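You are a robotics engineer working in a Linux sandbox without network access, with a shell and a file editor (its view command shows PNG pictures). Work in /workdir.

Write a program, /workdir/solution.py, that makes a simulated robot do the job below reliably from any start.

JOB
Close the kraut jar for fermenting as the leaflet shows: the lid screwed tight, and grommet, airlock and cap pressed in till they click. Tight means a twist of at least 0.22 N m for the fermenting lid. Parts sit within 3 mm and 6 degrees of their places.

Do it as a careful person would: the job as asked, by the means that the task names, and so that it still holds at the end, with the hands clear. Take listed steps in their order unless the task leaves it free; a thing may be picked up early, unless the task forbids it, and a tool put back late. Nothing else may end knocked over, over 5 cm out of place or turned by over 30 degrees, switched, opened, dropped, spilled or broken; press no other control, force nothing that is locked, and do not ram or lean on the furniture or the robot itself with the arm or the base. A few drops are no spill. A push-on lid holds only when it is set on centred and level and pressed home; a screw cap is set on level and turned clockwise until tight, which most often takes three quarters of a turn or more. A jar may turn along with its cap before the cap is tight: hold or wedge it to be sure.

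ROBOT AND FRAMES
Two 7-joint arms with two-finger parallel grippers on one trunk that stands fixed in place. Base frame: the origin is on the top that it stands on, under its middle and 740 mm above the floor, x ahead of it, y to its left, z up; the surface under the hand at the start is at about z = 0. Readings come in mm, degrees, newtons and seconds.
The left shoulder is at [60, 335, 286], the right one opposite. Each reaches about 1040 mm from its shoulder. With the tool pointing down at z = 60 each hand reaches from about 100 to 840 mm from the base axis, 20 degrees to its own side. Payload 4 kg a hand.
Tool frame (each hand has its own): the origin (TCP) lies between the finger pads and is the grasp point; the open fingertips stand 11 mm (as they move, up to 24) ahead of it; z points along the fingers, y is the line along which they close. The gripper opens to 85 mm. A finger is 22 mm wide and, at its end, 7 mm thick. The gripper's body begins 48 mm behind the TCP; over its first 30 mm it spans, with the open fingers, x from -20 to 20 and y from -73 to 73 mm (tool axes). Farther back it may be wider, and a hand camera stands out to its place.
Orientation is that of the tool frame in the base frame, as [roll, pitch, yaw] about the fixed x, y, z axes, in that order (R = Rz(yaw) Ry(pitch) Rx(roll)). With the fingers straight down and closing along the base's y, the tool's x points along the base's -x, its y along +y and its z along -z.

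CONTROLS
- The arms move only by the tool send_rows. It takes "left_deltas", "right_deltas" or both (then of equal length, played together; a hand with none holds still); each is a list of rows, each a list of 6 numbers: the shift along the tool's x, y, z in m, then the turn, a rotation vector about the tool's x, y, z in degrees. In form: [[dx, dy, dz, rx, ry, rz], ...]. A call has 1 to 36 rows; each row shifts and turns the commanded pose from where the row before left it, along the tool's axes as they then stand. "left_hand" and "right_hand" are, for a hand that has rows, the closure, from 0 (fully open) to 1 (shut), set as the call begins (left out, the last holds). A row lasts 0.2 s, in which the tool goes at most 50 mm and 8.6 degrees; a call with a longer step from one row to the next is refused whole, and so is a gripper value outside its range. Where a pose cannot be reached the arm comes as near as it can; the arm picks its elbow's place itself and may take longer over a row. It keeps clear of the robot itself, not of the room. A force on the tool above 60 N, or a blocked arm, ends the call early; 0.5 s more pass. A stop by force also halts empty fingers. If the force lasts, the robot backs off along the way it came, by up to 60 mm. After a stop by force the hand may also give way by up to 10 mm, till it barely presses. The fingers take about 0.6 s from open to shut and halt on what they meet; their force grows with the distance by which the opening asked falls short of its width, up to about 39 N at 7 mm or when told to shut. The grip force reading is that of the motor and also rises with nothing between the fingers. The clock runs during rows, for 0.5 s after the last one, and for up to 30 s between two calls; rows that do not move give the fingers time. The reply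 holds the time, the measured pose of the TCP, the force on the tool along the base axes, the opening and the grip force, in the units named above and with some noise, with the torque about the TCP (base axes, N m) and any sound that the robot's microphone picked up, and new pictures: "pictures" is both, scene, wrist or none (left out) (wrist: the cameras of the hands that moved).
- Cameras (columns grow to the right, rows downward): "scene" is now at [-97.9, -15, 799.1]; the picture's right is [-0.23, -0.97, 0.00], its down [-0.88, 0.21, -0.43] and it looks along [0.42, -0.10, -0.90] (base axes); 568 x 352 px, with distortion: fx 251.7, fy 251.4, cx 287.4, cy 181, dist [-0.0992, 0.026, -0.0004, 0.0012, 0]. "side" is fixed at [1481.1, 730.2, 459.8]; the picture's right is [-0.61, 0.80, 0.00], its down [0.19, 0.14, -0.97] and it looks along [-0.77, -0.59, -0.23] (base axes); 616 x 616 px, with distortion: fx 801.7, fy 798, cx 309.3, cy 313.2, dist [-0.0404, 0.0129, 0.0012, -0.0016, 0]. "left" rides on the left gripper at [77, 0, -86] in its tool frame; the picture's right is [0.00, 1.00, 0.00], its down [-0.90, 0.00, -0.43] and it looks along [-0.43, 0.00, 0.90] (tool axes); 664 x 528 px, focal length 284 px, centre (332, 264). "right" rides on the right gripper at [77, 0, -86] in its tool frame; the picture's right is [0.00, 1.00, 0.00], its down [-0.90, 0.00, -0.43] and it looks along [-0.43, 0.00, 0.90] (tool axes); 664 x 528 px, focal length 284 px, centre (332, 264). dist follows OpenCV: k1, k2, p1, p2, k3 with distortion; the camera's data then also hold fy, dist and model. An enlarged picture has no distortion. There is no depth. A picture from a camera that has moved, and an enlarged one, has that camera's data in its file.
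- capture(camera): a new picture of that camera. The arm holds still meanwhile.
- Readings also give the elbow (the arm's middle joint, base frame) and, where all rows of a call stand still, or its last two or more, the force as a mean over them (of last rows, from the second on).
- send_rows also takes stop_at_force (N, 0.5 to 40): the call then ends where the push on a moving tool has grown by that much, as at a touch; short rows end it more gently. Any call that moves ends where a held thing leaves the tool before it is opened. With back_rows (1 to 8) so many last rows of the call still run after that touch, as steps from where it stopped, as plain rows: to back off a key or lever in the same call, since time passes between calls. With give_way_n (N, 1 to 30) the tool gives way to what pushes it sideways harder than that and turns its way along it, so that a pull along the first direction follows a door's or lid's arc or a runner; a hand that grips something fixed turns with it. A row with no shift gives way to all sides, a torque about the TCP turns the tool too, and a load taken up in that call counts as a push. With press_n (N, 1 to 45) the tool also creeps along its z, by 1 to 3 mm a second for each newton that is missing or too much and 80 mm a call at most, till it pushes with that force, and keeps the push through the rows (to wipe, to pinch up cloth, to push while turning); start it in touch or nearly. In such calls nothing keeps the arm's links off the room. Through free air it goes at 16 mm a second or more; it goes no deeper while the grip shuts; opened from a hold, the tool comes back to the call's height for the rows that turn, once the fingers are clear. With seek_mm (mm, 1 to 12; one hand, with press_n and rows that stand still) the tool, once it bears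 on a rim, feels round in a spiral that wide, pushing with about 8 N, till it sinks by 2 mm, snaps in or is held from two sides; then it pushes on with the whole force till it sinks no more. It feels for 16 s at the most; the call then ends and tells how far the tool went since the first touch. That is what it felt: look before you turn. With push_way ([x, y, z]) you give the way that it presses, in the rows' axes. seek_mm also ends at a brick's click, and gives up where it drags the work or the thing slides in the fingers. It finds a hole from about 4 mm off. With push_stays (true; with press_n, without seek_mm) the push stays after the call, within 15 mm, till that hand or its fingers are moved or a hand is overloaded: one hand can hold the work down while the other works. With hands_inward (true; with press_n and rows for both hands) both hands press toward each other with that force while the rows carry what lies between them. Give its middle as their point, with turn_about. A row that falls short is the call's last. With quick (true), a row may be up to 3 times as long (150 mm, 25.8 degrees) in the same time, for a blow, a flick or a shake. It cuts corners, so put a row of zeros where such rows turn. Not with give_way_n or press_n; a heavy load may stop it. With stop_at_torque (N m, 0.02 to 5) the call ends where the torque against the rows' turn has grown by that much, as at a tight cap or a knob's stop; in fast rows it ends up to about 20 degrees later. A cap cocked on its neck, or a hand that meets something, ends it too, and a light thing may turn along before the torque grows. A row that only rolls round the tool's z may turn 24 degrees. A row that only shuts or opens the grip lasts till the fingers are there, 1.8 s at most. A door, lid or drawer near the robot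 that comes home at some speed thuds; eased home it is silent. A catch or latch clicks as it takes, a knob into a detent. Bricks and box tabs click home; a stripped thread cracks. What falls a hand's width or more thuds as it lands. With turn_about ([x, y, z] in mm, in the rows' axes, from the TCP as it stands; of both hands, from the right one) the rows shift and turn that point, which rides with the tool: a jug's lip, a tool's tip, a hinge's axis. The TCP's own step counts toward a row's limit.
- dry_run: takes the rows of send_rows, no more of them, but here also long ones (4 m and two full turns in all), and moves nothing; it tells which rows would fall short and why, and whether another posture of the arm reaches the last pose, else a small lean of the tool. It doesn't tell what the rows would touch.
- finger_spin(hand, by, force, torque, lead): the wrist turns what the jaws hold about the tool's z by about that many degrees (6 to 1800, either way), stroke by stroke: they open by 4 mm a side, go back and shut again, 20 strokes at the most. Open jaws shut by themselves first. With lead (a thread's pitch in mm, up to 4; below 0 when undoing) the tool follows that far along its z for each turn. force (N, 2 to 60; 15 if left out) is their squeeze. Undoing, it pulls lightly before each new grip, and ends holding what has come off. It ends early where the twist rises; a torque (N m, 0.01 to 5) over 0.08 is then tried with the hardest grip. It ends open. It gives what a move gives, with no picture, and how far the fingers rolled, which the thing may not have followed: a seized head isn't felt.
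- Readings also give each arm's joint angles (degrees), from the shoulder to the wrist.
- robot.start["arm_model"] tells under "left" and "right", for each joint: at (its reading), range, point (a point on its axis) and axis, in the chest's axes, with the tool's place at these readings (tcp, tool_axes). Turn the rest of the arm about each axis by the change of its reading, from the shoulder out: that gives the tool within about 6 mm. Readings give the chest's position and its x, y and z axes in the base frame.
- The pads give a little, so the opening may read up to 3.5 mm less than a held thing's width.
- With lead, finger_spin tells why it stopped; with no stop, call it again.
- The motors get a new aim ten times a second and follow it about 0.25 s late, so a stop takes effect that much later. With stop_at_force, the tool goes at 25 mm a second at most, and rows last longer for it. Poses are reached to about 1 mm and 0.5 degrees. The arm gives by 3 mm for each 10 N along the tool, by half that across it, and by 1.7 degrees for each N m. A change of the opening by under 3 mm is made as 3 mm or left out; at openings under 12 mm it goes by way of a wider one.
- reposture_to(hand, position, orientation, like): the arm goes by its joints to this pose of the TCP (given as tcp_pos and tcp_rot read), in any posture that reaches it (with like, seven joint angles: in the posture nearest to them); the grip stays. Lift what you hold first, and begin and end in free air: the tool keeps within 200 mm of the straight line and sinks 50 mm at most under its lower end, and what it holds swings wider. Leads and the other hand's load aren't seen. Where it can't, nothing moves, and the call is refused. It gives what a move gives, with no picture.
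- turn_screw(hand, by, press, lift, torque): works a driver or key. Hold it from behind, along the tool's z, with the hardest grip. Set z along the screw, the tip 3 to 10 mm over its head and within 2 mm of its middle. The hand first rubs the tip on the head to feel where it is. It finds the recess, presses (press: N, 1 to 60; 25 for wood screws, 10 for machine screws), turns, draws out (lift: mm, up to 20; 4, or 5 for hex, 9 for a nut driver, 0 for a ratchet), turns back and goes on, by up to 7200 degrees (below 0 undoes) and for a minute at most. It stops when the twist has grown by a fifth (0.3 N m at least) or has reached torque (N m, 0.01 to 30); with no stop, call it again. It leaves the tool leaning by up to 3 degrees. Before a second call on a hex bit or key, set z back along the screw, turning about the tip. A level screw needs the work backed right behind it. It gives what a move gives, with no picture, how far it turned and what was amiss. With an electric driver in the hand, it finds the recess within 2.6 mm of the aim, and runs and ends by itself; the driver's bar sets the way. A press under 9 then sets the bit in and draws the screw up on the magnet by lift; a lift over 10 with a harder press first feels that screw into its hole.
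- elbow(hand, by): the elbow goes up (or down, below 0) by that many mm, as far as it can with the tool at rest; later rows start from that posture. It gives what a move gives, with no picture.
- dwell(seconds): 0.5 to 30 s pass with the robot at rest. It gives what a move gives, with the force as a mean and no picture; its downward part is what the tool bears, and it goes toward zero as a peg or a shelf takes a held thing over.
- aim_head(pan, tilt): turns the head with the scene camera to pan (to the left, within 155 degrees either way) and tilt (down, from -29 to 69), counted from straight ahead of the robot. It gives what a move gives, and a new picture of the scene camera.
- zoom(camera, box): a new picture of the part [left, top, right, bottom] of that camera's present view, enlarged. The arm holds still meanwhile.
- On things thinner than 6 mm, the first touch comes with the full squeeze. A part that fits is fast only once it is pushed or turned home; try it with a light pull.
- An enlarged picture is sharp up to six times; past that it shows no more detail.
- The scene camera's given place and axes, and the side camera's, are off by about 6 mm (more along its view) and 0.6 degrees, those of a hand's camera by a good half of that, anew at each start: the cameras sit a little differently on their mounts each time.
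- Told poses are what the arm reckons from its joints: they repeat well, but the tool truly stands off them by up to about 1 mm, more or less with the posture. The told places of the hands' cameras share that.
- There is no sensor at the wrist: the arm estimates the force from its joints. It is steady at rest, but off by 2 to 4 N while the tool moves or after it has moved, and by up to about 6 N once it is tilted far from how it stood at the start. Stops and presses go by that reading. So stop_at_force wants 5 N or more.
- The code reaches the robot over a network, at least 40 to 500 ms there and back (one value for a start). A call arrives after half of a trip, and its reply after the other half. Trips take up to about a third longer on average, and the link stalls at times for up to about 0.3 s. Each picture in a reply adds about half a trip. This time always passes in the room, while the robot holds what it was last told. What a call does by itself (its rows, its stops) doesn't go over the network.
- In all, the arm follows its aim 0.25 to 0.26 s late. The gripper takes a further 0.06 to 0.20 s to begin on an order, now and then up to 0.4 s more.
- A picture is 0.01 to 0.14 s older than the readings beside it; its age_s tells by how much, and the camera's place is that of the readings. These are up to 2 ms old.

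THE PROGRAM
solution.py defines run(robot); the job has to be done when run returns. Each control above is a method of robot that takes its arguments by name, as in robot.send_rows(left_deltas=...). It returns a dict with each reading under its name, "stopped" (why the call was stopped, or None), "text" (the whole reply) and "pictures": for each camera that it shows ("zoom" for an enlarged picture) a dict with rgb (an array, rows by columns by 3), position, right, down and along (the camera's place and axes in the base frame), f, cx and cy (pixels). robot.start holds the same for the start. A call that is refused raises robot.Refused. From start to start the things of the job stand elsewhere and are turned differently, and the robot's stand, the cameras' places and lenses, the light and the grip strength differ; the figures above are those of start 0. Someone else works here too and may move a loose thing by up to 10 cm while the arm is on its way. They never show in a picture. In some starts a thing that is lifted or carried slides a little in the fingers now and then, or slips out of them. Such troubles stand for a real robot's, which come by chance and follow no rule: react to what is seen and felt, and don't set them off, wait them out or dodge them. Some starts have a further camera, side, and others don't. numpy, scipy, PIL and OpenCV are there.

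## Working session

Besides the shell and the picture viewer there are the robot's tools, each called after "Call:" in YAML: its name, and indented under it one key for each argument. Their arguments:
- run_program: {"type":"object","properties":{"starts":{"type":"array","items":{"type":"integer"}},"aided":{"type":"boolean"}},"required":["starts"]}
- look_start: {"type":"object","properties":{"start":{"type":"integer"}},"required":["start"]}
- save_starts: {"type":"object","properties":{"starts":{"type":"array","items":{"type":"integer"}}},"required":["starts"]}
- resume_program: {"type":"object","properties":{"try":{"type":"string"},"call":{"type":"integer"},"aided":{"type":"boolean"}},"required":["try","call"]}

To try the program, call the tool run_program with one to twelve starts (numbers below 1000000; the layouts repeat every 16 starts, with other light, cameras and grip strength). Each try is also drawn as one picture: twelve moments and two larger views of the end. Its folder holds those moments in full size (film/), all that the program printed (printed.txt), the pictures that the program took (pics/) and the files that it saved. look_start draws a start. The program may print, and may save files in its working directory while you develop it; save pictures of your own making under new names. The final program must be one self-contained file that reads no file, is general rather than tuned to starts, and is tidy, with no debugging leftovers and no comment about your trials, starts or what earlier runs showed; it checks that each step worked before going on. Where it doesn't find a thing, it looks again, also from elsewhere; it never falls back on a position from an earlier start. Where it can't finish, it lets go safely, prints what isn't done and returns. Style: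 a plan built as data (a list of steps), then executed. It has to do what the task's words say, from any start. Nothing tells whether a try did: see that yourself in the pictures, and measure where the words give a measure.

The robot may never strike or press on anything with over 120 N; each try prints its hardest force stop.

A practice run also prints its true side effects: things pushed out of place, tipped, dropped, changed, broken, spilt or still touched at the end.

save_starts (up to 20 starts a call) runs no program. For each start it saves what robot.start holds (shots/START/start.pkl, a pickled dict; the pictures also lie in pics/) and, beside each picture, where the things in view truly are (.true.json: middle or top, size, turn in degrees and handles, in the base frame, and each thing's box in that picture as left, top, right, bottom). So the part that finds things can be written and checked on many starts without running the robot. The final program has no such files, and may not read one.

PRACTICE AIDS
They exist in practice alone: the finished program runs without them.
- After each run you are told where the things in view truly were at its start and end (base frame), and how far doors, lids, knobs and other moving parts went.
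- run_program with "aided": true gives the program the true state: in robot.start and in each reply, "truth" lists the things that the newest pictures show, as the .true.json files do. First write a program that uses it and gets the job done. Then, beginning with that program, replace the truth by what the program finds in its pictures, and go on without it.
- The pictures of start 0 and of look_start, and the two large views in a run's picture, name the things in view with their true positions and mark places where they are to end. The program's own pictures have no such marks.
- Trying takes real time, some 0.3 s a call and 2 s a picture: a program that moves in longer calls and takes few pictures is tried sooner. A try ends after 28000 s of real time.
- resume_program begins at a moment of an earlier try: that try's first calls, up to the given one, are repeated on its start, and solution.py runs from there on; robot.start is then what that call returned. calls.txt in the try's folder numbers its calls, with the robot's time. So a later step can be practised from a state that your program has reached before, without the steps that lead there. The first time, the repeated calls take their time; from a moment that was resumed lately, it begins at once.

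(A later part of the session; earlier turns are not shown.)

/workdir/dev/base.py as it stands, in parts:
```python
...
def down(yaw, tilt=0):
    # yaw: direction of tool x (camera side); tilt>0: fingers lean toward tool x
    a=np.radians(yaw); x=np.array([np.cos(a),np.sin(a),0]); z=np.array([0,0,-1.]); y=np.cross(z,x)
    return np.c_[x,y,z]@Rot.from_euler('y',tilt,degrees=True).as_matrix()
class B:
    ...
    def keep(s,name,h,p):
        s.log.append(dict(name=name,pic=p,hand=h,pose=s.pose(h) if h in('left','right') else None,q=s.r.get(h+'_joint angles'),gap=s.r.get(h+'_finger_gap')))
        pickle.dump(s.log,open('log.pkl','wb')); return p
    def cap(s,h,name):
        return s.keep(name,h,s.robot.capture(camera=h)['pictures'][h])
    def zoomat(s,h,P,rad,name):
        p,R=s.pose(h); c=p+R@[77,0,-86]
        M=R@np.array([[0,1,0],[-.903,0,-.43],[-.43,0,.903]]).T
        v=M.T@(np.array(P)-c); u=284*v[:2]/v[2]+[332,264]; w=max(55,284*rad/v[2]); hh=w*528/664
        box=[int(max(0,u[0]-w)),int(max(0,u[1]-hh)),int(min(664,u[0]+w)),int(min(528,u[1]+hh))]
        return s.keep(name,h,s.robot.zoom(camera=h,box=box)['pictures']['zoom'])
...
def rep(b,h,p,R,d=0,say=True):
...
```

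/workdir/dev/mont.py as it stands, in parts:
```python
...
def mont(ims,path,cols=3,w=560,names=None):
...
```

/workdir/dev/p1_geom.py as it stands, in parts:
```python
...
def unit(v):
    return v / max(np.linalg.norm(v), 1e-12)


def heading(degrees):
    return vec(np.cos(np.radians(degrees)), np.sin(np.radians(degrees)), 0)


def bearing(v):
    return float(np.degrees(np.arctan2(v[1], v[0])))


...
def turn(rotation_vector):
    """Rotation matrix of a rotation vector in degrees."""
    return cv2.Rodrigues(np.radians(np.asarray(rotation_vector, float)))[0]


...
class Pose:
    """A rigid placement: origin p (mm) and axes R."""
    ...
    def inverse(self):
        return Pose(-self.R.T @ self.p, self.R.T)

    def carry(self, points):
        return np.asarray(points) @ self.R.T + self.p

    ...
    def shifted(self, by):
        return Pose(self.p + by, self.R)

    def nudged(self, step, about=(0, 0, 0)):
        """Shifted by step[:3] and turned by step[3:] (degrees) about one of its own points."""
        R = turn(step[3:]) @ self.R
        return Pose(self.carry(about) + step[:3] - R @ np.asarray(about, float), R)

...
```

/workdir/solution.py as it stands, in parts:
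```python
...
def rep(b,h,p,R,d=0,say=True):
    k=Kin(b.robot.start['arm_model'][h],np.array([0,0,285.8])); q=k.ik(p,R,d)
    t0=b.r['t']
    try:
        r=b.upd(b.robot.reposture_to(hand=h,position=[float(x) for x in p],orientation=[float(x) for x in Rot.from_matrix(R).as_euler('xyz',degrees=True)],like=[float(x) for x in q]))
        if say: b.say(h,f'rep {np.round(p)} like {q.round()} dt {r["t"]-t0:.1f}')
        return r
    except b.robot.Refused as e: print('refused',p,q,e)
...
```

View /tmp/a.png

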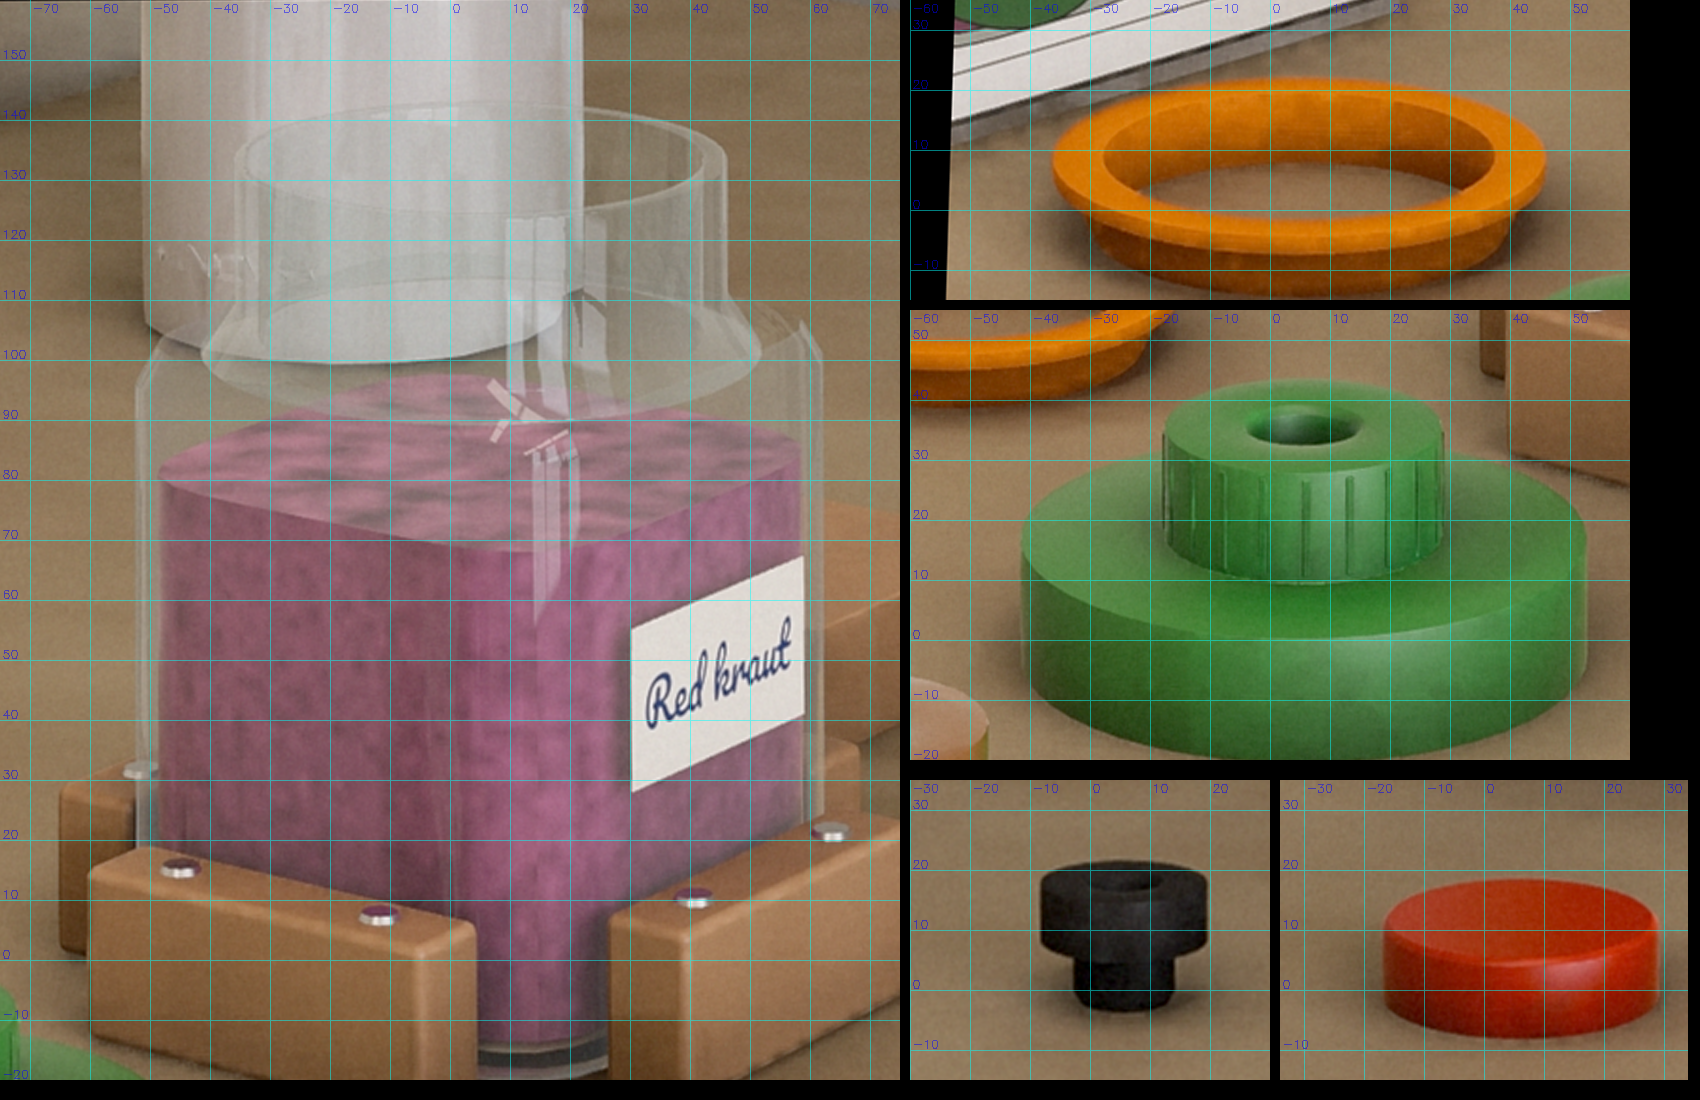

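```bash
cd /workdir
cat > dev/p2_shapes.py <<'E'
# ----------------------------------------------------------------------------- shapes

def ring(radius, z, count=None, centre=(0, 0)):
    """Points and tangents of a level circle."""
    a = np.linspace(0, 2 * np.pi, count or int(np.clip(radius * 4, 24, 110)), endpoint=False)
    points = np.c_[centre[0] + radius * np.cos(a), centre[1] + radius * np.sin(a), np.full(len(a), float(z))]
    return points, np.c_[-np.sin(a), np.cos(a), 0 * a]


def line(a, b, spacing=2.0):
    """Points and tangents of a straight edge."""
    a, b = np.asarray(a, float), np.asarray(b, float)
    count = max(2, int(np.linalg.norm(b - a) / spacing))
    return a + (np.arange(count)[:, None] + 0.5) / count * (b - a), np.tile(unit(b - a), (count, 1))


def loop(corners, spacing=2.0):
    return [line(a, b, spacing) for a, b in zip(corners, np.roll(corners, -1, 0))]


def joined(curves):
    return np.vstack([c[0] for c in curves]), np.vstack([c[1] for c in curves])


class Shape:
    """A solid with its edges and faces, in its own frame, standing on z = 0."""

    edges = faces = None
    radius = height = 0.0

    def holds(self, points):
        return np.zeros(points.shape[:-1], bool)

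    def contours(self, eye):
        return []

    @property
    def middle(self):
        return vec(0, 0, self.height / 2)

    def hides(self, points, eye):
        """Which points lie behind the solid as seen from the eye."""
        way = eye - points
        way /= np.linalg.norm(way, axis=1, keepdims=True)
        reach = np.geomspace(0.9, 2 * self.radius + self.height, 36)
        return self.holds(points[:, None] + way[:, None] * reach[:, None]).any(1)

    def outline(self, eye):
        """The edge points, with their tangents, that the eye can see."""
        points, tangents = joined(self.edges + self.contours(eye))
        seen = ~self.hides(points, eye)
        return points[seen], tangents[seen]


class Round(Shape):
    """A turned part. Its profile lists (radius, z) round the section; a third value marks a soft edge."""

    GRID = 5

    def __init__(self, *profile):
        self.profile = np.array([p[:2] for p in profile], float)
        self.radius, self.height = self.profile.max(0)
        self.edges = [ring(p[0], p[1]) for p in profile if p[0] > 0 and len(p) == 2]
        section = np.zeros((int(self.height * self.GRID) + 9, int(self.radius * self.GRID) + 9), np.uint8)
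        corners = self.profile * self.GRID + [0, 4]
        cv2.fillPoly(section, [np.round(corners).astype(np.int32)], 1)
        self.section = cv2.erode(section, np.ones((3, 3), np.uint8)) > 0
        rings = np.array([ring(r, z, 28)[0] for r, z in self.profile])
        onward = np.roll(rings, -1, 0)
        self.faces = np.stack([rings, np.roll(rings, -1, 1), np.roll(onward, -1, 1), onward], 2).reshape(-1, 4, 3)

    def holds(self, points):
        rows = np.clip(np.round(points[..., 2] * self.GRID).astype(int) + 4, 0, self.section.shape[0] - 1)
        columns = np.round(np.hypot(points[..., 0], points[..., 1]) * self.GRID).astype(int)
        return self.section[rows, np.minimum(columns, self.section.shape[1] - 1)]

    def contours(self, eye):
        curves = []
        for (r, z), (r_next, z_next) in zip(self.profile, np.roll(self.profile, -1, 0)):
            if r == r_next and z_next - z > 4 and 0 < r < np.hypot(*eye[:2]):
                spread = np.degrees(np.arccos(r / np.hypot(*eye[:2])))
                for side in (-spread, spread):
                    foot = r * heading(bearing(eye) + side)
                    curves.append(line(foot + UP * z, foot + UP * z_next, 1.5))
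        return curves


class Prism(Shape):
    """A convex plan drawn up to a height, with further edges on or above it."""

    def __init__(self, plan, height, extra=(), foot=True):
        low, high = np.c_[plan, np.zeros(len(plan))], np.c_[plan, np.full(len(plan), float(height))]
        self.radius, self.height = np.linalg.norm(plan, axis=1).max(), height
        self.edges = loop(high) + (loop(low) if foot else []) + list(extra)
        self.faces = [high] + list(np.stack([low, np.roll(low, -1, 0), np.roll(high, -1, 0), high], 1))
        self.normals = np.cross(np.roll(low, -1, 0) - low, UP)[:, :2]
        self.normals /= np.linalg.norm(self.normals, axis=1, keepdims=True)
        self.offsets = (self.normals * plan).sum(1)

    def holds(self, points):
        within = (points[..., :2] @ self.normals.T < self.offsets - 0.2).all(-1)
        return within & (points[..., 2] > 0) & (points[..., 2] < self.height - 0.2)


def square(half, corner=0.0):
    """The plan of a square, its corners rounded by that radius."""
    if not corner:
        return half * np.array([[1.0, 1], [-1, 1], [-1, -1], [1, -1]])
    return np.array([((half - corner) * 2 ** 0.5 * heading(quarter + 45) + corner * heading(quarter + a))[:2]
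                     for quarter in range(0, 360, 90) for a in np.linspace(0, 90, 6)])
E
cat > dev/p3_view.py <<'E'
# ----------------------------------------------------------------------------- pictures

class Mount:
    """How a camera truly sits, against the place that is told for it."""

    def __init__(self):
        self.error = np.zeros(6)

    def correct(self, told):
        return told @ Pose(self.error[:3], turn(self.error[3:]))


class View:
    """One picture, free of distortion, with its camera and the fingers that stand in its way."""

    def __init__(self, picture, mount, tool=None, gap=None):
        self.f, self.centre = picture["f"], vec(picture["cx"], picture["cy"])
        self.rgb = np.ascontiguousarray(picture["rgb"])
        if picture.get("dist") is not None:
            lens = np.array([[self.f, 0, self.centre[0]], [0, picture.get("fy", self.f), self.centre[1]], [0, 0, 1]])
            plain = lens.copy()
            plain[1, 1] = self.f
            self.rgb = cv2.undistort(self.rgb, lens, np.array(picture["dist"], float), None, plain)
        u, _, vt = np.linalg.svd(np.c_[picture["right"], picture["down"], picture["along"]])
        self.told = Pose(picture["position"], u @ vt)
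        self.mount, self.tool, self.gap = mount, tool, gap
        self.size = np.array(self.rgb.shape[1::-1])
        self.smooth = cv2.GaussianBlur(np.sqrt(self.rgb.astype(np.float32) / 255), (0, 0), 0.8)

    @property
    def camera(self):
        return self.mount.correct(self.told)

    def project(self, points, camera=None):
        local = (camera or self.camera).local(points)
        return local[..., :2] / np.maximum(local[..., 2:], 1.0) * self.f + self.centre - 0.5

    def on_level(self, pixels, z):
        """Where the rays through these pixels meet the height z."""
        camera, pixels = self.camera, np.asarray(pixels, float)
        rays = np.concatenate([(pixels + 0.5 - self.centre) / self.f, np.ones(pixels.shape[:-1] + (1,))], -1)
        rays = rays @ camera.R.T
        return camera.p + rays * (z - camera.p[2]) / np.minimum(rays[..., 2:], -1e-3)

    def scale(self, point):
        """Pixels per mm at a point."""
        return self.f / max(self.camera.local(point)[2], 1.0)

    def shows(self, points, border=2):
        pixels = self.project(points)
        inside = ((pixels > border) & (pixels < self.size - 1 - border)).all(-1)
        if self.tool is None:
            return inside
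        return inside & ~behind_fingers(self.tool.local(points), self.tool.local(self.camera.p), self.gap)

    def sample(self, pixels, image=None):
        pixels = np.asarray(pixels, np.float32)
        flat = pixels.reshape(-1, pixels.shape[-2], 2)
        image = self.smooth if image is None else image
        values = cv2.remap(image, flat[..., 0], flat[..., 1], cv2.INTER_LINEAR, borderMode=cv2.BORDER_REPLICATE)
        return values.reshape(pixels.shape[:-1] + image.shape[2:])

    def cover(self, shape, pose):
        """The mask of the pixels that a thing covers."""
        mask = np.zeros(self.rgb.shape[:2], np.uint8)
        camera = pose.inverse() @ self.camera
        faces = shape.faces
        for face in self.project(faces, camera) if isinstance(faces, np.ndarray) else [self.project(f, camera) for f in faces]:
            cv2.fillConvexPoly(mask, np.round(np.clip(face, -4000, 4000) * 8).astype(np.int32), 1, shift=3)
        return mask > 0


def tip_reach(gap):
    """How far the fingertips stand ahead of the TCP at an opening."""
    return np.sqrt(57.5 ** 2 - (gap / 2 - 5) ** 2) - 32.6


def finger_boxes(gap):
    """Pad, backing, knuckle and links of both fingers as (low, high) corners in the tool frame."""
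    y, tip = gap / 2, tip_reach(gap)
    one = np.array([[(-11, y, tip - 38), (11, y + 7, tip)],
                    [(-7.5, y + 7, tip - 43), (7.5, y + 14, tip - 6)],
                    [(-14, y - 1, tip - 56), (14, y + 31, tip - 38)],
                    [(-20, 0.35 * y, -95), (20, 61 + 0.28 * y, tip - 56)]])
    other = one.copy()
    other[:, :, 1] = -one[:, ::-1, 1]
    return np.concatenate([one, other, [[(-20, -38, -100), (20, 38, -48)]]])


def behind_fingers(points, eye, gap):
    """Which points (tool frame) the gripper hides from its own camera."""
    boxes = finger_boxes(gap) + vec(-0.8, 0.8)[:, None]
    way = (points - eye)[..., None, None, :] + 1e-9
    crossings = (boxes - eye) / way
    enter, leave = crossings.min(-2).max(-1), crossings.max(-2).min(-1)
    return ((enter < leave) & (enter < 1) & (leave > 0)).any(-1)


# ----------------------------------------------------------------------------- fitting shapes to edges

EDGE_FLOOR = 0.006


def visible_edges(view, shape, pose, screens=()):
    """A thing's edge points in view: in its own frame, in the picture, and their normals there."""
    eye = view.camera.p
    points, tangents = shape.outline(pose.local(eye))
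    placed = pose.carry(points)
    seen = view.shows(placed)
    for other, other_pose in screens:
        seen &= ~other.hides(other_pose.local(placed), other_pose.local(eye))
    pixels = view.project(placed[seen])
    along = view.project(pose.carry(points + 0.1 * tangents)[seen]) - pixels
    along /= np.linalg.norm(along, axis=1, keepdims=True) + 1e-12
    return points[seen], pixels, along[:, ::-1] * [1, -1]


def edge_profiles(view, pixels, normals, reach):
    """How sharply the colour changes at whole-pixel steps along each normal."""
    steps = np.arange(-reach - 1, reach + 2)
    across = pixels[:, None] + normals[:, None] * steps[:, None]
    along = normals[:, None, ::-1] * [1, -1]
    colours = sum(view.sample(across + along * side) for side in (-1.5, 0, 1.5)) / 3
    change = (colours[:, 2:] - colours[:, :-2]) / 2
    grey = change.mean(-1, keepdims=True)
    return np.sqrt(grey[..., 0] ** 2 + 3 * ((change - grey) ** 2).sum(-1))


def nearest_edges(view, pixels, normals, reach):
    """For each point, the offset along its normal to the likeliest edge, and how clear that edge is."""
    reach = int(np.ceil(reach)) + 1
    strength = edge_profiles(view, pixels, normals, reach)
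    before, middle, after = strength[:, :-2], strength[:, 1:-1], strength[:, 2:]
    steps = np.arange(1 - reach, reach)
    clear = np.where((middle > before) & (middle >= after), middle ** 2 / (middle ** 2 + EDGE_FLOOR ** 2), 0)
    best = (clear * np.sqrt(middle) * np.exp(-(steps / reach) ** 2 * 2)).argmax(1)
    rows = np.arange(len(pixels))
    a, b, c = before[rows, best], middle[rows, best], after[rows, best]
    return steps[best] + np.clip((a - c) / (2 * np.minimum(a - 2 * b + c, -1e-9)), -0.5, 0.5), clear[rows, best]


def fit_edges(sights, place, spread, reaches, screens=()):
    """Least squares on edges. sights: (view, shape) pairs; place(x) gives the shapes' poses and may set
    mounts; spread: how far each unknown is expected from zero; reaches: search widths in mm, round by round."""
    spread = np.array(spread, float)
    x = np.zeros(len(spread))
    for reach in reaches:
        found = []
        for (view, shape), pose in zip(sights, place(x)):
            points, pixels, normals = visible_edges(view, shape, pose, screens)
            width = max(2.0, reach * view.scale(pose.carry(shape.middle)))
            offsets, clear = nearest_edges(view, pixels, normals, width) if len(points) else (np.zeros(0),) * 2
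            found.append((points, normals, pixels + normals * offsets[:, None], clear, np.full(len(points), width)))

        def misses(values):
            return np.concatenate([((view.project(pose.carry(f[0])) - f[2]) * f[1]).sum(1)
                                   for (view, _), pose, f in zip(sights, place(values), found)])

        clear, width = (np.concatenate([f[i] for f in found]) for i in (3, 4))
        miss = misses(x)
        slopes = np.array([(misses(x + 0.01 * axis) - miss) / 0.01 for axis in np.eye(len(x))]).T
        step = np.zeros(len(x))
        for softness in (1.0, 0.6, 0.4, 0.3):
            weights = clear / (1 + ((miss + slopes @ step) / (softness * width)) ** 2) ** 2 / (0.5 * width) ** 2
            step = -np.linalg.solve(slopes.T @ (slopes * weights[:, None]) + np.diag(spread ** -2),
                                    slopes.T @ (weights * miss) + x / spread ** 2)
        x = x + step
    return place(x)


def edge_support(view, shape, pose, screens=()):
    """The share of a thing's visible edges that the picture bears out."""
    points, pixels, normals = visible_edges(view, shape, pose, screens)
    if len(points) < 20:
        return 0.0
    width = max(1.2, 0.4 * view.scale(pose.carry(shape.middle)))
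    offsets, clear = nearest_edges(view, pixels, normals, 2 * width)
    return float(np.mean(clear * (np.abs(offsets) < width)))


def slide_to_edges(view, shape, pose, ways, reach, screens=()):
    """The pose, shifted along two directions by up to reach mm, whose outline meets the most edges."""
    points, pixels, normals = visible_edges(view, shape, pose, screens)
    if len(points) < 20:
        return pose
    scale = view.scale(pose.carry(shape.middle))
    ticks = np.linspace(-reach, reach, int(np.clip(reach * scale, 5, 20)) * 2 + 1)
    shifts = np.stack(np.meshgrid(ticks, ticks), -1).reshape(-1, 2) @ np.array(ways)
    shrink = max(1.0, (ticks[1] - ticks[0]) * scale)
    soft = cv2.GaussianBlur(view.smooth, (0, 0), 0.6 * shrink)
    moved = view.project(pose.carry(points) + shifts[:, None])
    change = (view.sample(moved + normals * shrink, soft) - view.sample(moved - normals * shrink, soft)) / 2
    grey = change.mean(-1, keepdims=True)
    strength = np.sqrt(grey[..., 0] ** 2 + 3 * ((change - grey) ** 2).sum(-1))
    return pose.shifted(shifts[(strength / (strength + 4 * EDGE_FLOOR)).mean(1).argmax()])


LEVEL = (vec(1, 0, 0), vec(0, 1, 0))
FINE = (2.5, 1.5, 1.0, 0.6, 0.4, 0.4)


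def fit_pose(views, shape, pose, spread, reaches=FINE, screens=()):
    """Refine a pose; spread gives the play in x, y, z (mm) and about them (degrees), 0 where it is fixed."""
    free = np.flatnonzero(spread)

    def place(x):
        step = np.zeros(6)
        step[free] = x
        return [pose.nudged(step, shape.middle)] * len(views)

    return fit_edges([(view, shape) for view in views], place, np.array(spread)[free], reaches, screens)[0]
E
cat > dev/draw.py <<'E'
def overlay(view, items, screens=(), s=1):
    im=cv2.resize((255*(view.rgb/255.)**.8).astype(np.uint8),None,fx=s,fy=s,interpolation=cv2.INTER_CUBIC)
    for shape,pose in items:
        pts,px,n=visible_edges(view,shape,pose,screens)
        for p in px: cv2.circle(im,tuple(np.round(((p+.5)*s-.5)*8).astype(int)),8,(0,255,255),-1,cv2.LINE_AA,3)
    return im
E
cat > dev/t1.py <<'E'
import pickle,sys
for f in 'p0_head p1_geom p2_shapes p3_view draw mont'.split(): exec(open(f'/workdir/dev/{f}.py').read())
np.set_printoptions(precision=2,suppress=True,linewidth=150)
L=pickle.load(open('/workdir/dev/log_jar0.pkl','rb'))
M=Mount()
V=[View(l['pic'],M,Pose(*l['pose']),l['gap']) for l in L if l['name'].startswith('jar')]
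def jar(d):
    half,corner,top,ri,ro,zr,zn=d
    return Prism(square(half,corner),top,[ring(ri,zr),ring(ro,zr),ring(ri,zn)],foot=False)
d=vec(44,20,85,38,41,135,110); J=jar(d)
P=Pose([388,-60,0])
ps=[slide_to_edges(v,J,P,LEVEL,8) for v in V]
for v,p in zip(V,ps): print(p.p, edge_support(v,J,p))
mont([overlay(v,[(J,p)]) for v,p in list(zip(V,ps))[::2]],'/tmp/a.png',2,800)
E
python3 dev/t1.py
```

```text
[388.4 -62.4   0. ] 0.4265234172344208
[388.8 -62.4   0. ] 0.459963858127594
[390.8 -60.4   0. ] 0.45408448576927185
[391.2 -60.    0. ] 0.42830944061279297
[389.6 -58.    0. ] 0.3925282061100006
[388.8 -58.4   0. ] 0.37862488627433777
[386.8 -59.2   0. ] 0.3553796410560608
[386.4 -59.6   0. ] 0.35491931438446045
```

View /tmp/a.png

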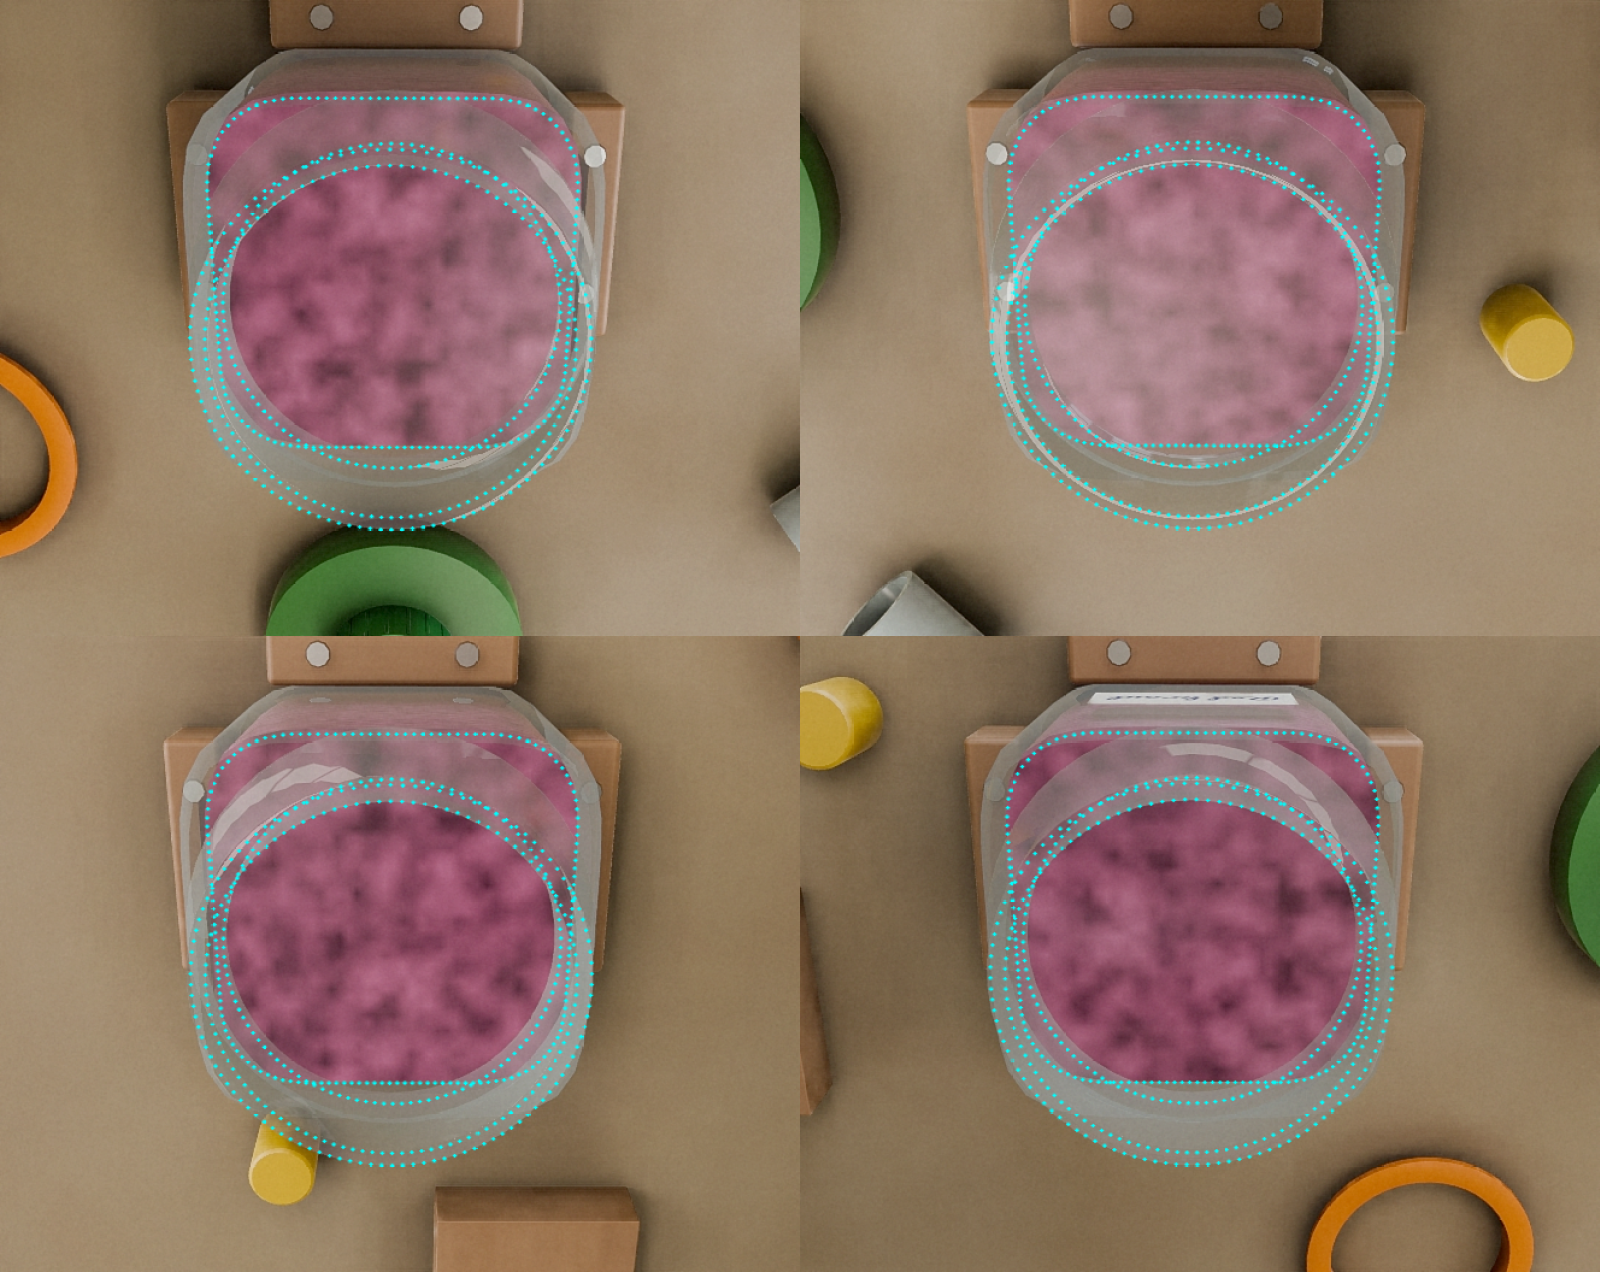

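```bash
cd /workdir; cat > dev/t1.py <<'E'
import pickle,sys
for f in 'p0_head p1_geom p2_shapes p3_view draw mont'.split(): exec(open(f'/workdir/dev/{f}.py').read())
np.set_printoptions(precision=2,suppress=True,linewidth=150)
L=pickle.load(open('/workdir/dev/log_jar0.pkl','rb'))
M=Mount()
V=[View(l['pic'],M,Pose(*l['pose']),l['gap']) for l in L if l['name'].startswith('jar')]
class C(Shape):
    def __init__(s,e): s.edges=e; s.radius=40; s.height=100
    def hides(s,p,e): return np.zeros(len(p),bool)
class Near(C):
    def hides(s,p,e): return p[:,:2]@unit(e[:2])<45
scr=[ring(3,0,24,(56.5*heading(a)+s*18*heading(a+90))[:2]) for a in(0,90,180,270) for s in(-1,1)]
parts=[('kraut',C(loop(np.c_[square(44,20),np.zeros(24)])),44,85),('ri',C([ring(37.7,0)]),37.7,135),('ro',C([ring(41,0)]),41,135),('rn',C([ring(37.7,0)]),37.7,110),('screw',Near(scr),56.5,29)]
def place(x):
    M.error=x[:6]; out=[]
    for v in V:
        for i,(n,c,r,z) in enumerate(parts):
            s=1+x[9+2*i]/r; out.append(Pose(vec(388.8+x[6],-60+x[7],z+x[10+2*i]),turn([0,0,x[8]])@np.diag([s,s,1])))
    global X; X=x
    return out
sp=[4,4,4,.4,.4,.4,3,3,1]+[1,2,1,.05,1,.05,1,2,1,2]
ps=fit_edges([(v,c) for v in V for n,c,r,z in parts],place,sp,[3,3,2,2,1.5,1.5,1,1,.7,.7,.5,.5,.4,.4])
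print(X[:9]); 
for i,(n,c,r,z) in enumerate(parts): print(n,r+X[9+2*i],z+X[10+2*i],[round(edge_support(v,c,ps[k*5+i]),2) for k,v in enumerate(V)])
mont([overlay(V[k],[(c[1],ps[k*5+i]) for i,c in enumerate(parts)],s=2) for k in (1,4)],'/tmp/a.png',2,900)
E
python3 dev/t1.py
```

```text
[ 1.8  -2.24  3.83 -0.22  0.07 -0.03  0.03  0.19 -0.2 ]
kraut 44.80739842949412 79.58785163516643 [0.73, 0.89, 0.71, 0.87, 0.56, 0.88, 0.72, 0.94]
ri 38.74675530308106 134.99908922675746 [0.73, 0.78, 0.66, 0.68, 0.66, 0.62, 0.59, 0.69]
ro 38.74982457652998 134.99880388677647 [0.73, 0.78, 0.66, 0.67, 0.66, 0.62, 0.58, 0.69]
rn 36.60869372672323 109.55563824909507 [0.51, 0.49, 0.6, 0.58, 0.43, 0.38, 0.44, 0.39]
screw 58.67628086126301 39.30056875192016 [0.51, 0.65, 0.61, 0.6, 0.52, 0.62, 0.55, 0.55]
```

View /tmp/a.png

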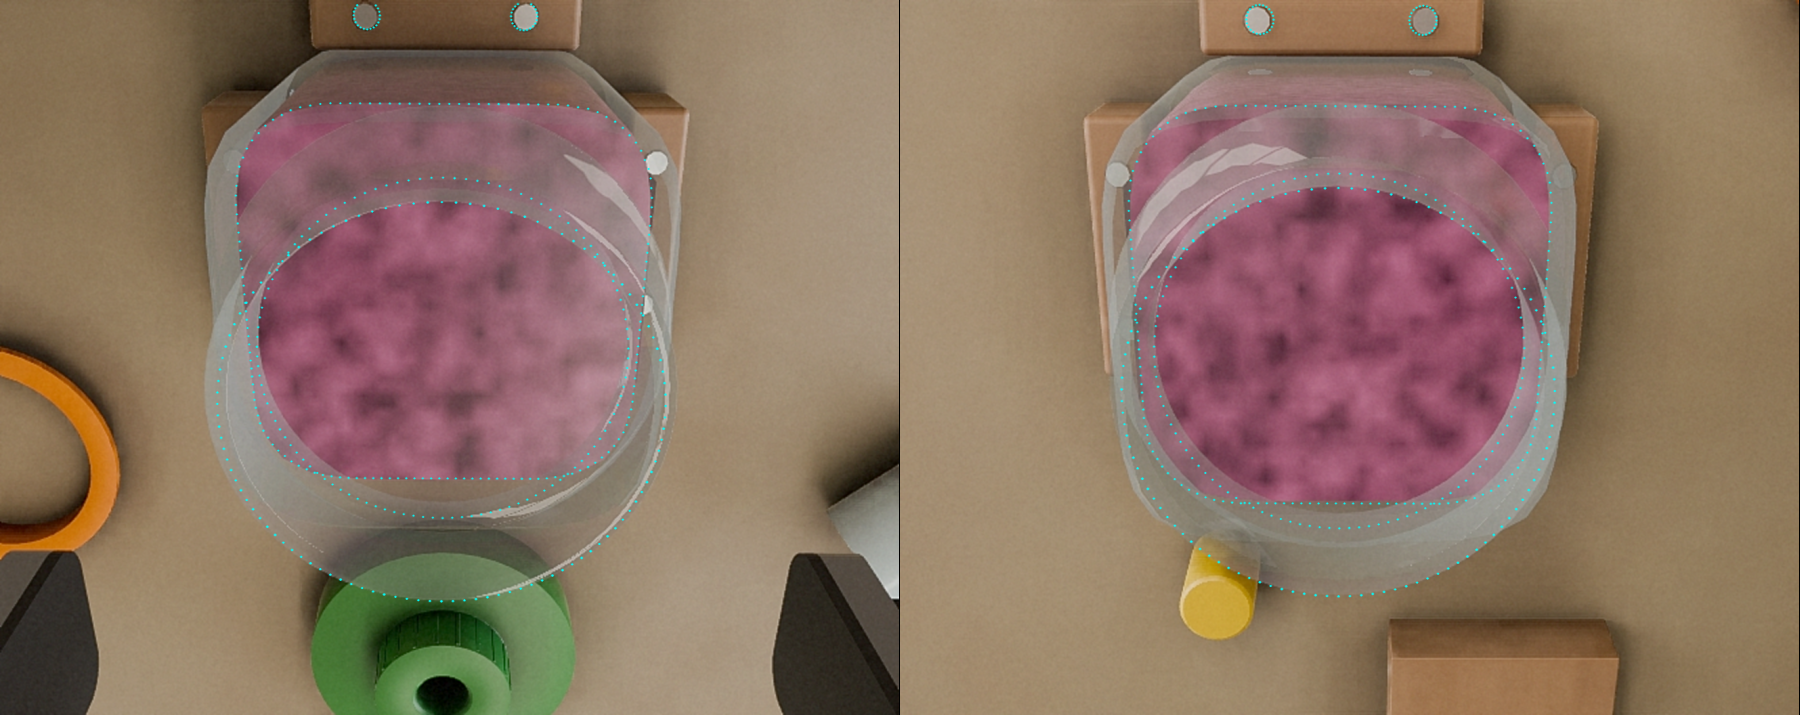

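```bash
cd /workdir
cat > dev/e3.py <<'E'
def run(robot):
    b=B(robot)
    T={t['name']:t for t in robot.start['truth']}
    J=np.array(T['square kraut jar']['centre']); J[2]=0
    deep=abs(T['fermenting lid']['centre'][0]-547)<2 or abs(T['fermenting lid']['centre'][0]-543)<2
    ready={'left':[300,290,400],'right':[300,-290,400]}
    for h in ('right','left'): rep(b,h,ready[h],down(0),say=False); b.cap(h,'ready')
    b.keep('scene','scene',robot.aim_head(pan=0,tilt=58)['pictures']['scene'])
    for box in ([150,60,290,150],[280,60,420,150],[130,140,295,245],[275,140,440,245]):
        b.keep('tile','scene',robot.zoom(camera='scene',box=box)['pictures']['zoom'])
    for h in ('right','left'):
        a=np.degrees(np.arctan2(J[1]-(330 if h=='left' else -330),J[0]-60))
        for d,z in ((-135,380),(-45,380),(45,380),(135,380),(135,220),(15,220),(-105,220)):
            rep(b,h,J+[0,0,z],down(a+d),say=False); p=b.cap(h,'wide')
            if z==220: b.zoomat(h,J+[0,0,100],80,'zoom square kraut jar')
            if deep and (z==220 or h=='left'):
              for n,t in T.items():
                v=np.array([p['right'],p['down'],p['along']])@(t['centre']-p['position']); u=v[:2]/v[2]*p['f']+[p['cx'],p['cy']]
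                if 'jar' not in n and 50<u[0]<614 and 40<u[1]<(300 if abs(u[0]-332)>70 else 410): b.zoomat(h,t['centre'],max(t['size'])*.85,'zoom '+n)
        rep(b,h,J+[0,0,330],down(a),say=False)
        rep(b,h,ready[h],down(0),say=False)
    print(b.r['text'][-150:])
E
cat dev/base.py dev/e3.py > solution.py
```

```text
(no output)
```

Call:
run_program:
  starts: [0,1,18,35,20,9]
  aided: true

```text
start 0: the program ran to its end; ended at 134 s after 102 calls; force stops 0; side effects: none; picture: runs/006_start0/film.png
truly, at the start (base frame, mm): stemmed press plate middle [653.0, 164.0, 20.0], turned -170.0 degrees; stoneware weight middle [666.0, -51.0, 13.0], turned -132.0 degrees; lip seal middle [470.0, -209.0, 6.0], turned 5.0 degrees; airlock bell middle [284.0, -23.0, 16.0], turned -47.0 degrees; fermenting lid middle [547.0, -61.0, 19.0], turned 113.0 degrees; rubber grommet middle [29.0, -151.0, 10.0], turned -166.0 degrees; airlock cup middle [479.0, 106.0, 19.0], turned 65.0 degrees; airlock cap middle [180.0, 49.0, 7.0], turned -87.0 degrees; fermenting jar leaflet middle [576.0, -380.0, 133.0], turned 177.0 degrees; square kraut jar middle [388.0, -60.0, 68.0], turned 180.0 degrees; airlock block middle [228.0, -110.0, 12.0], turned 180.0 degrees
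truly, at the end (base frame, mm): stemmed press plate middle [653.0, 164.0, 20.0], turned -170.0 degrees; stoneware weight middle [666.0, -51.0, 13.0], turned -132.0 degrees; lip seal middle [470.0, -209.0, 6.0], turned 5.0 degrees; airlock bell middle [284.0, -23.0, 16.0], turned -47.0 degrees; fermenting lid middle [547.0, -61.0, 19.0], turned 113.0 degrees; rubber grommet middle [29.0, -151.0, 10.0], turned -166.0 degrees; airlock cup middle [479.0, 106.0, 19.0], turned 65.0 degrees; airlock cap middle [180.0, 49.0, 7.0], turned -87.0 degrees; square kraut jar middle [388.0, -60.0, 68.0], turned 180.0 degrees; fermenting jar leaflet middle [576.0, -380.0, 133.0], turned 177.0 degrees; airlock block middle [228.0, -110.0, 12.0], turned 180.0 degrees
 -347.0, 699.8]
chest position: [-0.1, -0.1, 285.8]
chest axes: [[1.0, 0.0001, 0.0], [-0.0001, 1.0, 0.0], [0.0, 0.0, 1.0]]
head pan, tilt: [0.0, 57.9]

start 1: the program ran to its end; ended at 153 s after 114 calls; force stops 0; side effects: none; picture: runs/006_start1/film.png
truly, at the start (base frame, mm): stemmed press plate middle [340.0, 56.0, 20.0], turned -13.0 degrees; stoneware weight middle [661.0, -137.0, 13.0], turned -99.0 degrees; lip seal middle [500.0, -100.0, 6.0], turned -97.0 degrees; airlock bell middle [422.0, -159.0, 16.0], turned -86.0 degrees; fermenting lid middle [543.0, 99.0, 19.0], turned -13.0 degrees; rubber grommet middle [190.0, -6.0, 10.0], turned -88.0 degrees; airlock cup middle [256.0, -43.0, 19.0], turned -64.0 degrees; airlock cap middle [110.0, 119.0, 7.0], turned -154.0 degrees; square kraut jar middle [388.0, -60.0, 68.0], turned 180.0 degrees; airlock block middle [228.0, -110.0, 12.0], turned 180.0 degrees; fermenting jar leaflet middle [646.0, -382.0, 133.0], turned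 -179.0 degrees
truly, at the end (base frame, mm): stemmed press plate middle [340.0, 56.0, 20.0], turned -13.0 degrees; stoneware weight middle [661.0, -137.0, 13.0], turned -99.0 degrees; lip seal middle [500.0, -100.0, 6.0], turned -97.0 degrees; airlock bell middle [422.0, -159.0, 16.0], turned -86.0 degrees; fermenting lid middle [543.0, 99.0, 19.0], turned -13.0 degrees; rubber grommet middle [190.0, -6.0, 10.0], turned -88.0 degrees; airlock cup middle [256.0, -43.0, 19.0], turned -64.0 degrees; airlock cap middle [110.0, 119.0, 7.0], turned -154.0 degrees; square kraut jar middle [388.0, -60.0, 68.0], turned 180.0 degrees; airlock block middle [228.0, -110.0, 12.0], turned 180.0 degrees
 [-6.8, -348.9, 701.0]
chest position: [-0.2, -0.0, 285.8]
chest axes: [[1.0, 0.0, 0.0], [0.0, 1.0, 0.0], [0.0, 0.0, 1.0]]
head pan, tilt: [0.0, 57.9]

start 18: the program ran to its end; ended at 139 s after 47 calls; force stops 0; side effects: none; picture: runs/006_start18/film.png
truly, at the start (base frame, mm): stemmed press plate middle [156.0, -2.0, 20.0], turned -41.0 degrees; stoneware weight middle [255.0, -212.0, 13.0], turned -164.0 degrees; lip seal middle [392.0, 104.0, 6.0], turned 79.0 degrees; airlock bell middle [363.0, -13.0, 16.0], turned 103.0 degrees; fermenting lid middle [167.0, 173.0, 19.0], turned -111.0 degrees; rubber grommet middle [614.0, -91.0, 10.0], turned 88.0 degrees; airlock cup middle [662.0, -370.0, 19.0], turned 147.0 degrees; airlock cap middle [516.0, -11.0, 7.0], turned -49.0 degrees; fermenting jar leaflet middle [447.0, 310.0, 133.0], turned -44.0 degrees; square kraut jar middle [404.0, -107.0, 68.0], turned -45.0 degrees; airlock block middle [553.0, -185.0, 12.0], turned -45.0 degrees
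truly, at the end (base frame, mm): stemmed press plate middle [156.0, -2.0, 20.0], turned -41.0 degrees; stoneware weight middle [255.0, -212.0, 13.0], turned -164.0 degrees; lip seal middle [392.0, 104.0, 6.0], turned 79.0 degrees; airlock bell middle [363.0, -13.0, 16.0], turned 103.0 degrees; fermenting lid middle [167.0, 173.0, 19.0], turned -111.0 degrees; rubber grommet middle [614.0, -91.0, 10.0], turned 88.0 degrees; airlock cup middle [662.0, -370.0, 19.0], turned 147.0 degrees; airlock cap middle [516.0, -11.0, 7.0], turned -49.0 degrees; fermenting jar leaflet middle [447.0, 310.0, 133.0], turned -44.0 degrees; square kraut jar middle [404.0, -107.0, 68.0], turned -45.0 degrees
[-11.0, -347.0, 700.1]
chest position: [-0.1, -0.0, 285.7]
chest axes: [[1.0, 0.0, 0.0], [0.0, 1.0, 0.0], [0.0, 0.0, 1.0]]
head pan, tilt: [0.1, 58.0]

start 35: the program ran to its end; ended at 118 s after 47 calls; force stops 0; side effects: none; picture: runs/006_start35/film.png
truly, at the start (base frame, mm): stemmed press plate middle [224.0, 75.0, 20.0], turned -64.0 degrees; stoneware weight middle [133.0, -157.0, 13.0], turned -95.0 degrees; lip seal middle [411.0, 117.0, 6.0], turned -28.0 degrees; airlock bell middle [239.0, -255.0, 16.0], turned -85.0 degrees; fermenting lid middle [192.0, 248.0, 19.0], turned -20.0 degrees; rubber grommet middle [239.0, -115.0, 10.0], turned -17.0 degrees; airlock cup middle [492.0, -292.0, 19.0], turned 146.0 degrees; airlock cap middle [687.0, -162.0, 7.0], turned -137.0 degrees; fermenting jar leaflet middle [432.0, 339.0, 133.0], turned -46.0 degrees; square kraut jar middle [334.0, -37.0, 68.0], turned -45.0 degrees; airlock block middle [482.0, -115.0, 12.0], turned -45.0 degrees
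truly, at the end (base frame, mm): stemmed press plate middle [224.0, 75.0, 20.0], turned -64.0 degrees; stoneware weight middle [133.0, -157.0, 13.0], turned -95.0 degrees; lip seal middle [411.0, 117.0, 6.0], turned -28.0 degrees; airlock bell middle [239.0, -255.0, 16.0], turned -85.0 degrees; fermenting lid middle [192.0, 248.0, 19.0], turned -20.0 degrees; rubber grommet middle [239.0, -115.0, 10.0], turned -17.0 degrees; airlock cup middle [492.0, -292.0, 19.0], turned 146.0 degrees; airlock cap middle [687.0, -162.0, 7.0], turned -137.0 degrees; fermenting jar leaflet middle [432.0, 339.0, 133.0], turned -46.0 degrees; square kraut jar middle [334.0, -37.0, 68.0], turned -45.0 degrees
 -347.0, 700.0]
chest position: [-0.1, 0.3, 286.1]
chest axes: [[1.0, 0.0001, 0.0], [-0.0001, 1.0, 0.0], [0.0, 0.0, 1.0]]
head pan, tilt: [-0.1, 58.0]

start 20: the program ran to its end; ended at 121 s after 47 calls; force stops 0; side effects: none; picture: runs/006_start20/film.png
truly, at the start (base frame, mm): stemmed press plate middle [537.0, 110.0, 20.0], turned -8.0 degrees; stoneware weight middle [622.0, 31.0, 13.0], turned 27.0 degrees; lip seal middle [630.0, -179.0, 6.0], turned -48.0 degrees; airlock bell middle [426.0, 138.0, 16.0], turned 64.0 degrees; fermenting lid middle [802.0, -106.0, 19.0], turned 118.0 degrees; rubber grommet middle [320.0, -18.0, 10.0], turned 119.0 degrees; airlock cup middle [384.0, -180.0, 19.0], turned -20.0 degrees; airlock cap middle [151.0, -4.0, 7.0], turned 41.0 degrees; square kraut jar middle [438.0, -60.0, 68.0], turned 180.0 degrees; airlock block middle [278.0, -110.0, 12.0], turned 180.0 degrees; fermenting jar leaflet middle [660.0, -374.0, 133.0], turned -179.0 degrees
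truly, at the end (base frame, mm): stemmed press plate middle [537.0, 110.0, 20.0], turned -8.0 degrees; stoneware weight middle [622.0, 31.0, 13.0], turned 27.0 degrees; lip seal middle [630.0, -179.0, 6.0], turned -48.0 degrees; airlock bell middle [426.0, 138.0, 16.0], turned 64.0 degrees; fermenting lid middle [802.0, -106.0, 19.0], turned 118.0 degrees; rubber grommet middle [320.0, -18.0, 10.0], turned 119.0 degrees; airlock cup middle [384.0, -180.0, 19.0], turned -20.0 degrees; airlock cap middle [151.0, -4.0, 7.0], turned 41.0 degrees; airlock block middle [278.0, -110.0, 12.0], turned 180.0 degrees; square kraut jar middle [438.0, -60.0, 68.0], turned 180.0 degrees
 -347.2, 700.9]
chest position: [0.4, -0.1, 285.8]
chest axes: [[1.0, 0.0001, 0.0], [-0.0001, 1.0, 0.0], [0.0, 0.0, 1.0]]
head pan, tilt: [-0.1, 58.1]

start 9: the program ran to its end; ended at 127 s after 47 calls; force stops 0; side effects: none; picture: runs/006_start9/film.png
truly, at the start (base frame, mm): stemmed press plate middle [632.0, 79.0, 20.0], turned 158.0 degrees; stoneware weight middle [712.0, -92.0, 13.0], turned -164.0 degrees; lip seal middle [604.0, -54.0, 6.0], turned -88.0 degrees; airlock bell middle [238.0, -182.0, 16.0], turned 145.0 degrees; fermenting lid middle [840.0, -4.0, 19.0], turned -99.0 degrees; rubber grommet middle [519.0, -78.0, 10.0], turned 151.0 degrees; airlock cup middle [221.0, 39.0, 19.0], turned 109.0 degrees; airlock cap middle [219.0, -250.0, 7.0], turned -19.0 degrees; square kraut jar middle [438.0, -10.0, 68.0], turned 180.0 degrees; fermenting jar leaflet middle [636.0, -306.0, 133.0], turned 175.0 degrees; airlock block middle [278.0, -60.0, 12.0], turned 180.0 degrees
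truly, at the end (base frame, mm): stemmed press plate middle [632.0, 79.0, 20.0], turned 158.0 degrees; stoneware weight middle [712.0, -92.0, 13.0], turned -164.0 degrees; lip seal middle [604.0, -54.0, 6.0], turned -88.0 degrees; airlock bell middle [238.0, -182.0, 16.0], turned 145.0 degrees; fermenting lid middle [840.0, -4.0, 19.0], turned -99.0 degrees; rubber grommet middle [519.0, -78.0, 10.0], turned 151.0 degrees; airlock cup middle [221.0, 39.0, 19.0], turned 109.0 degrees; airlock cap middle [219.0, -250.0, 7.0], turned -19.0 degrees
, -347.0, 700.8]
chest position: [0.1, -0.1, 285.8]
chest axes: [[1.0, 0.0001, 0.0], [-0.0001, 1.0, 0.0], [0.0, 0.0, 1.0]]
head pan, tilt: [0.0, 57.9]
```

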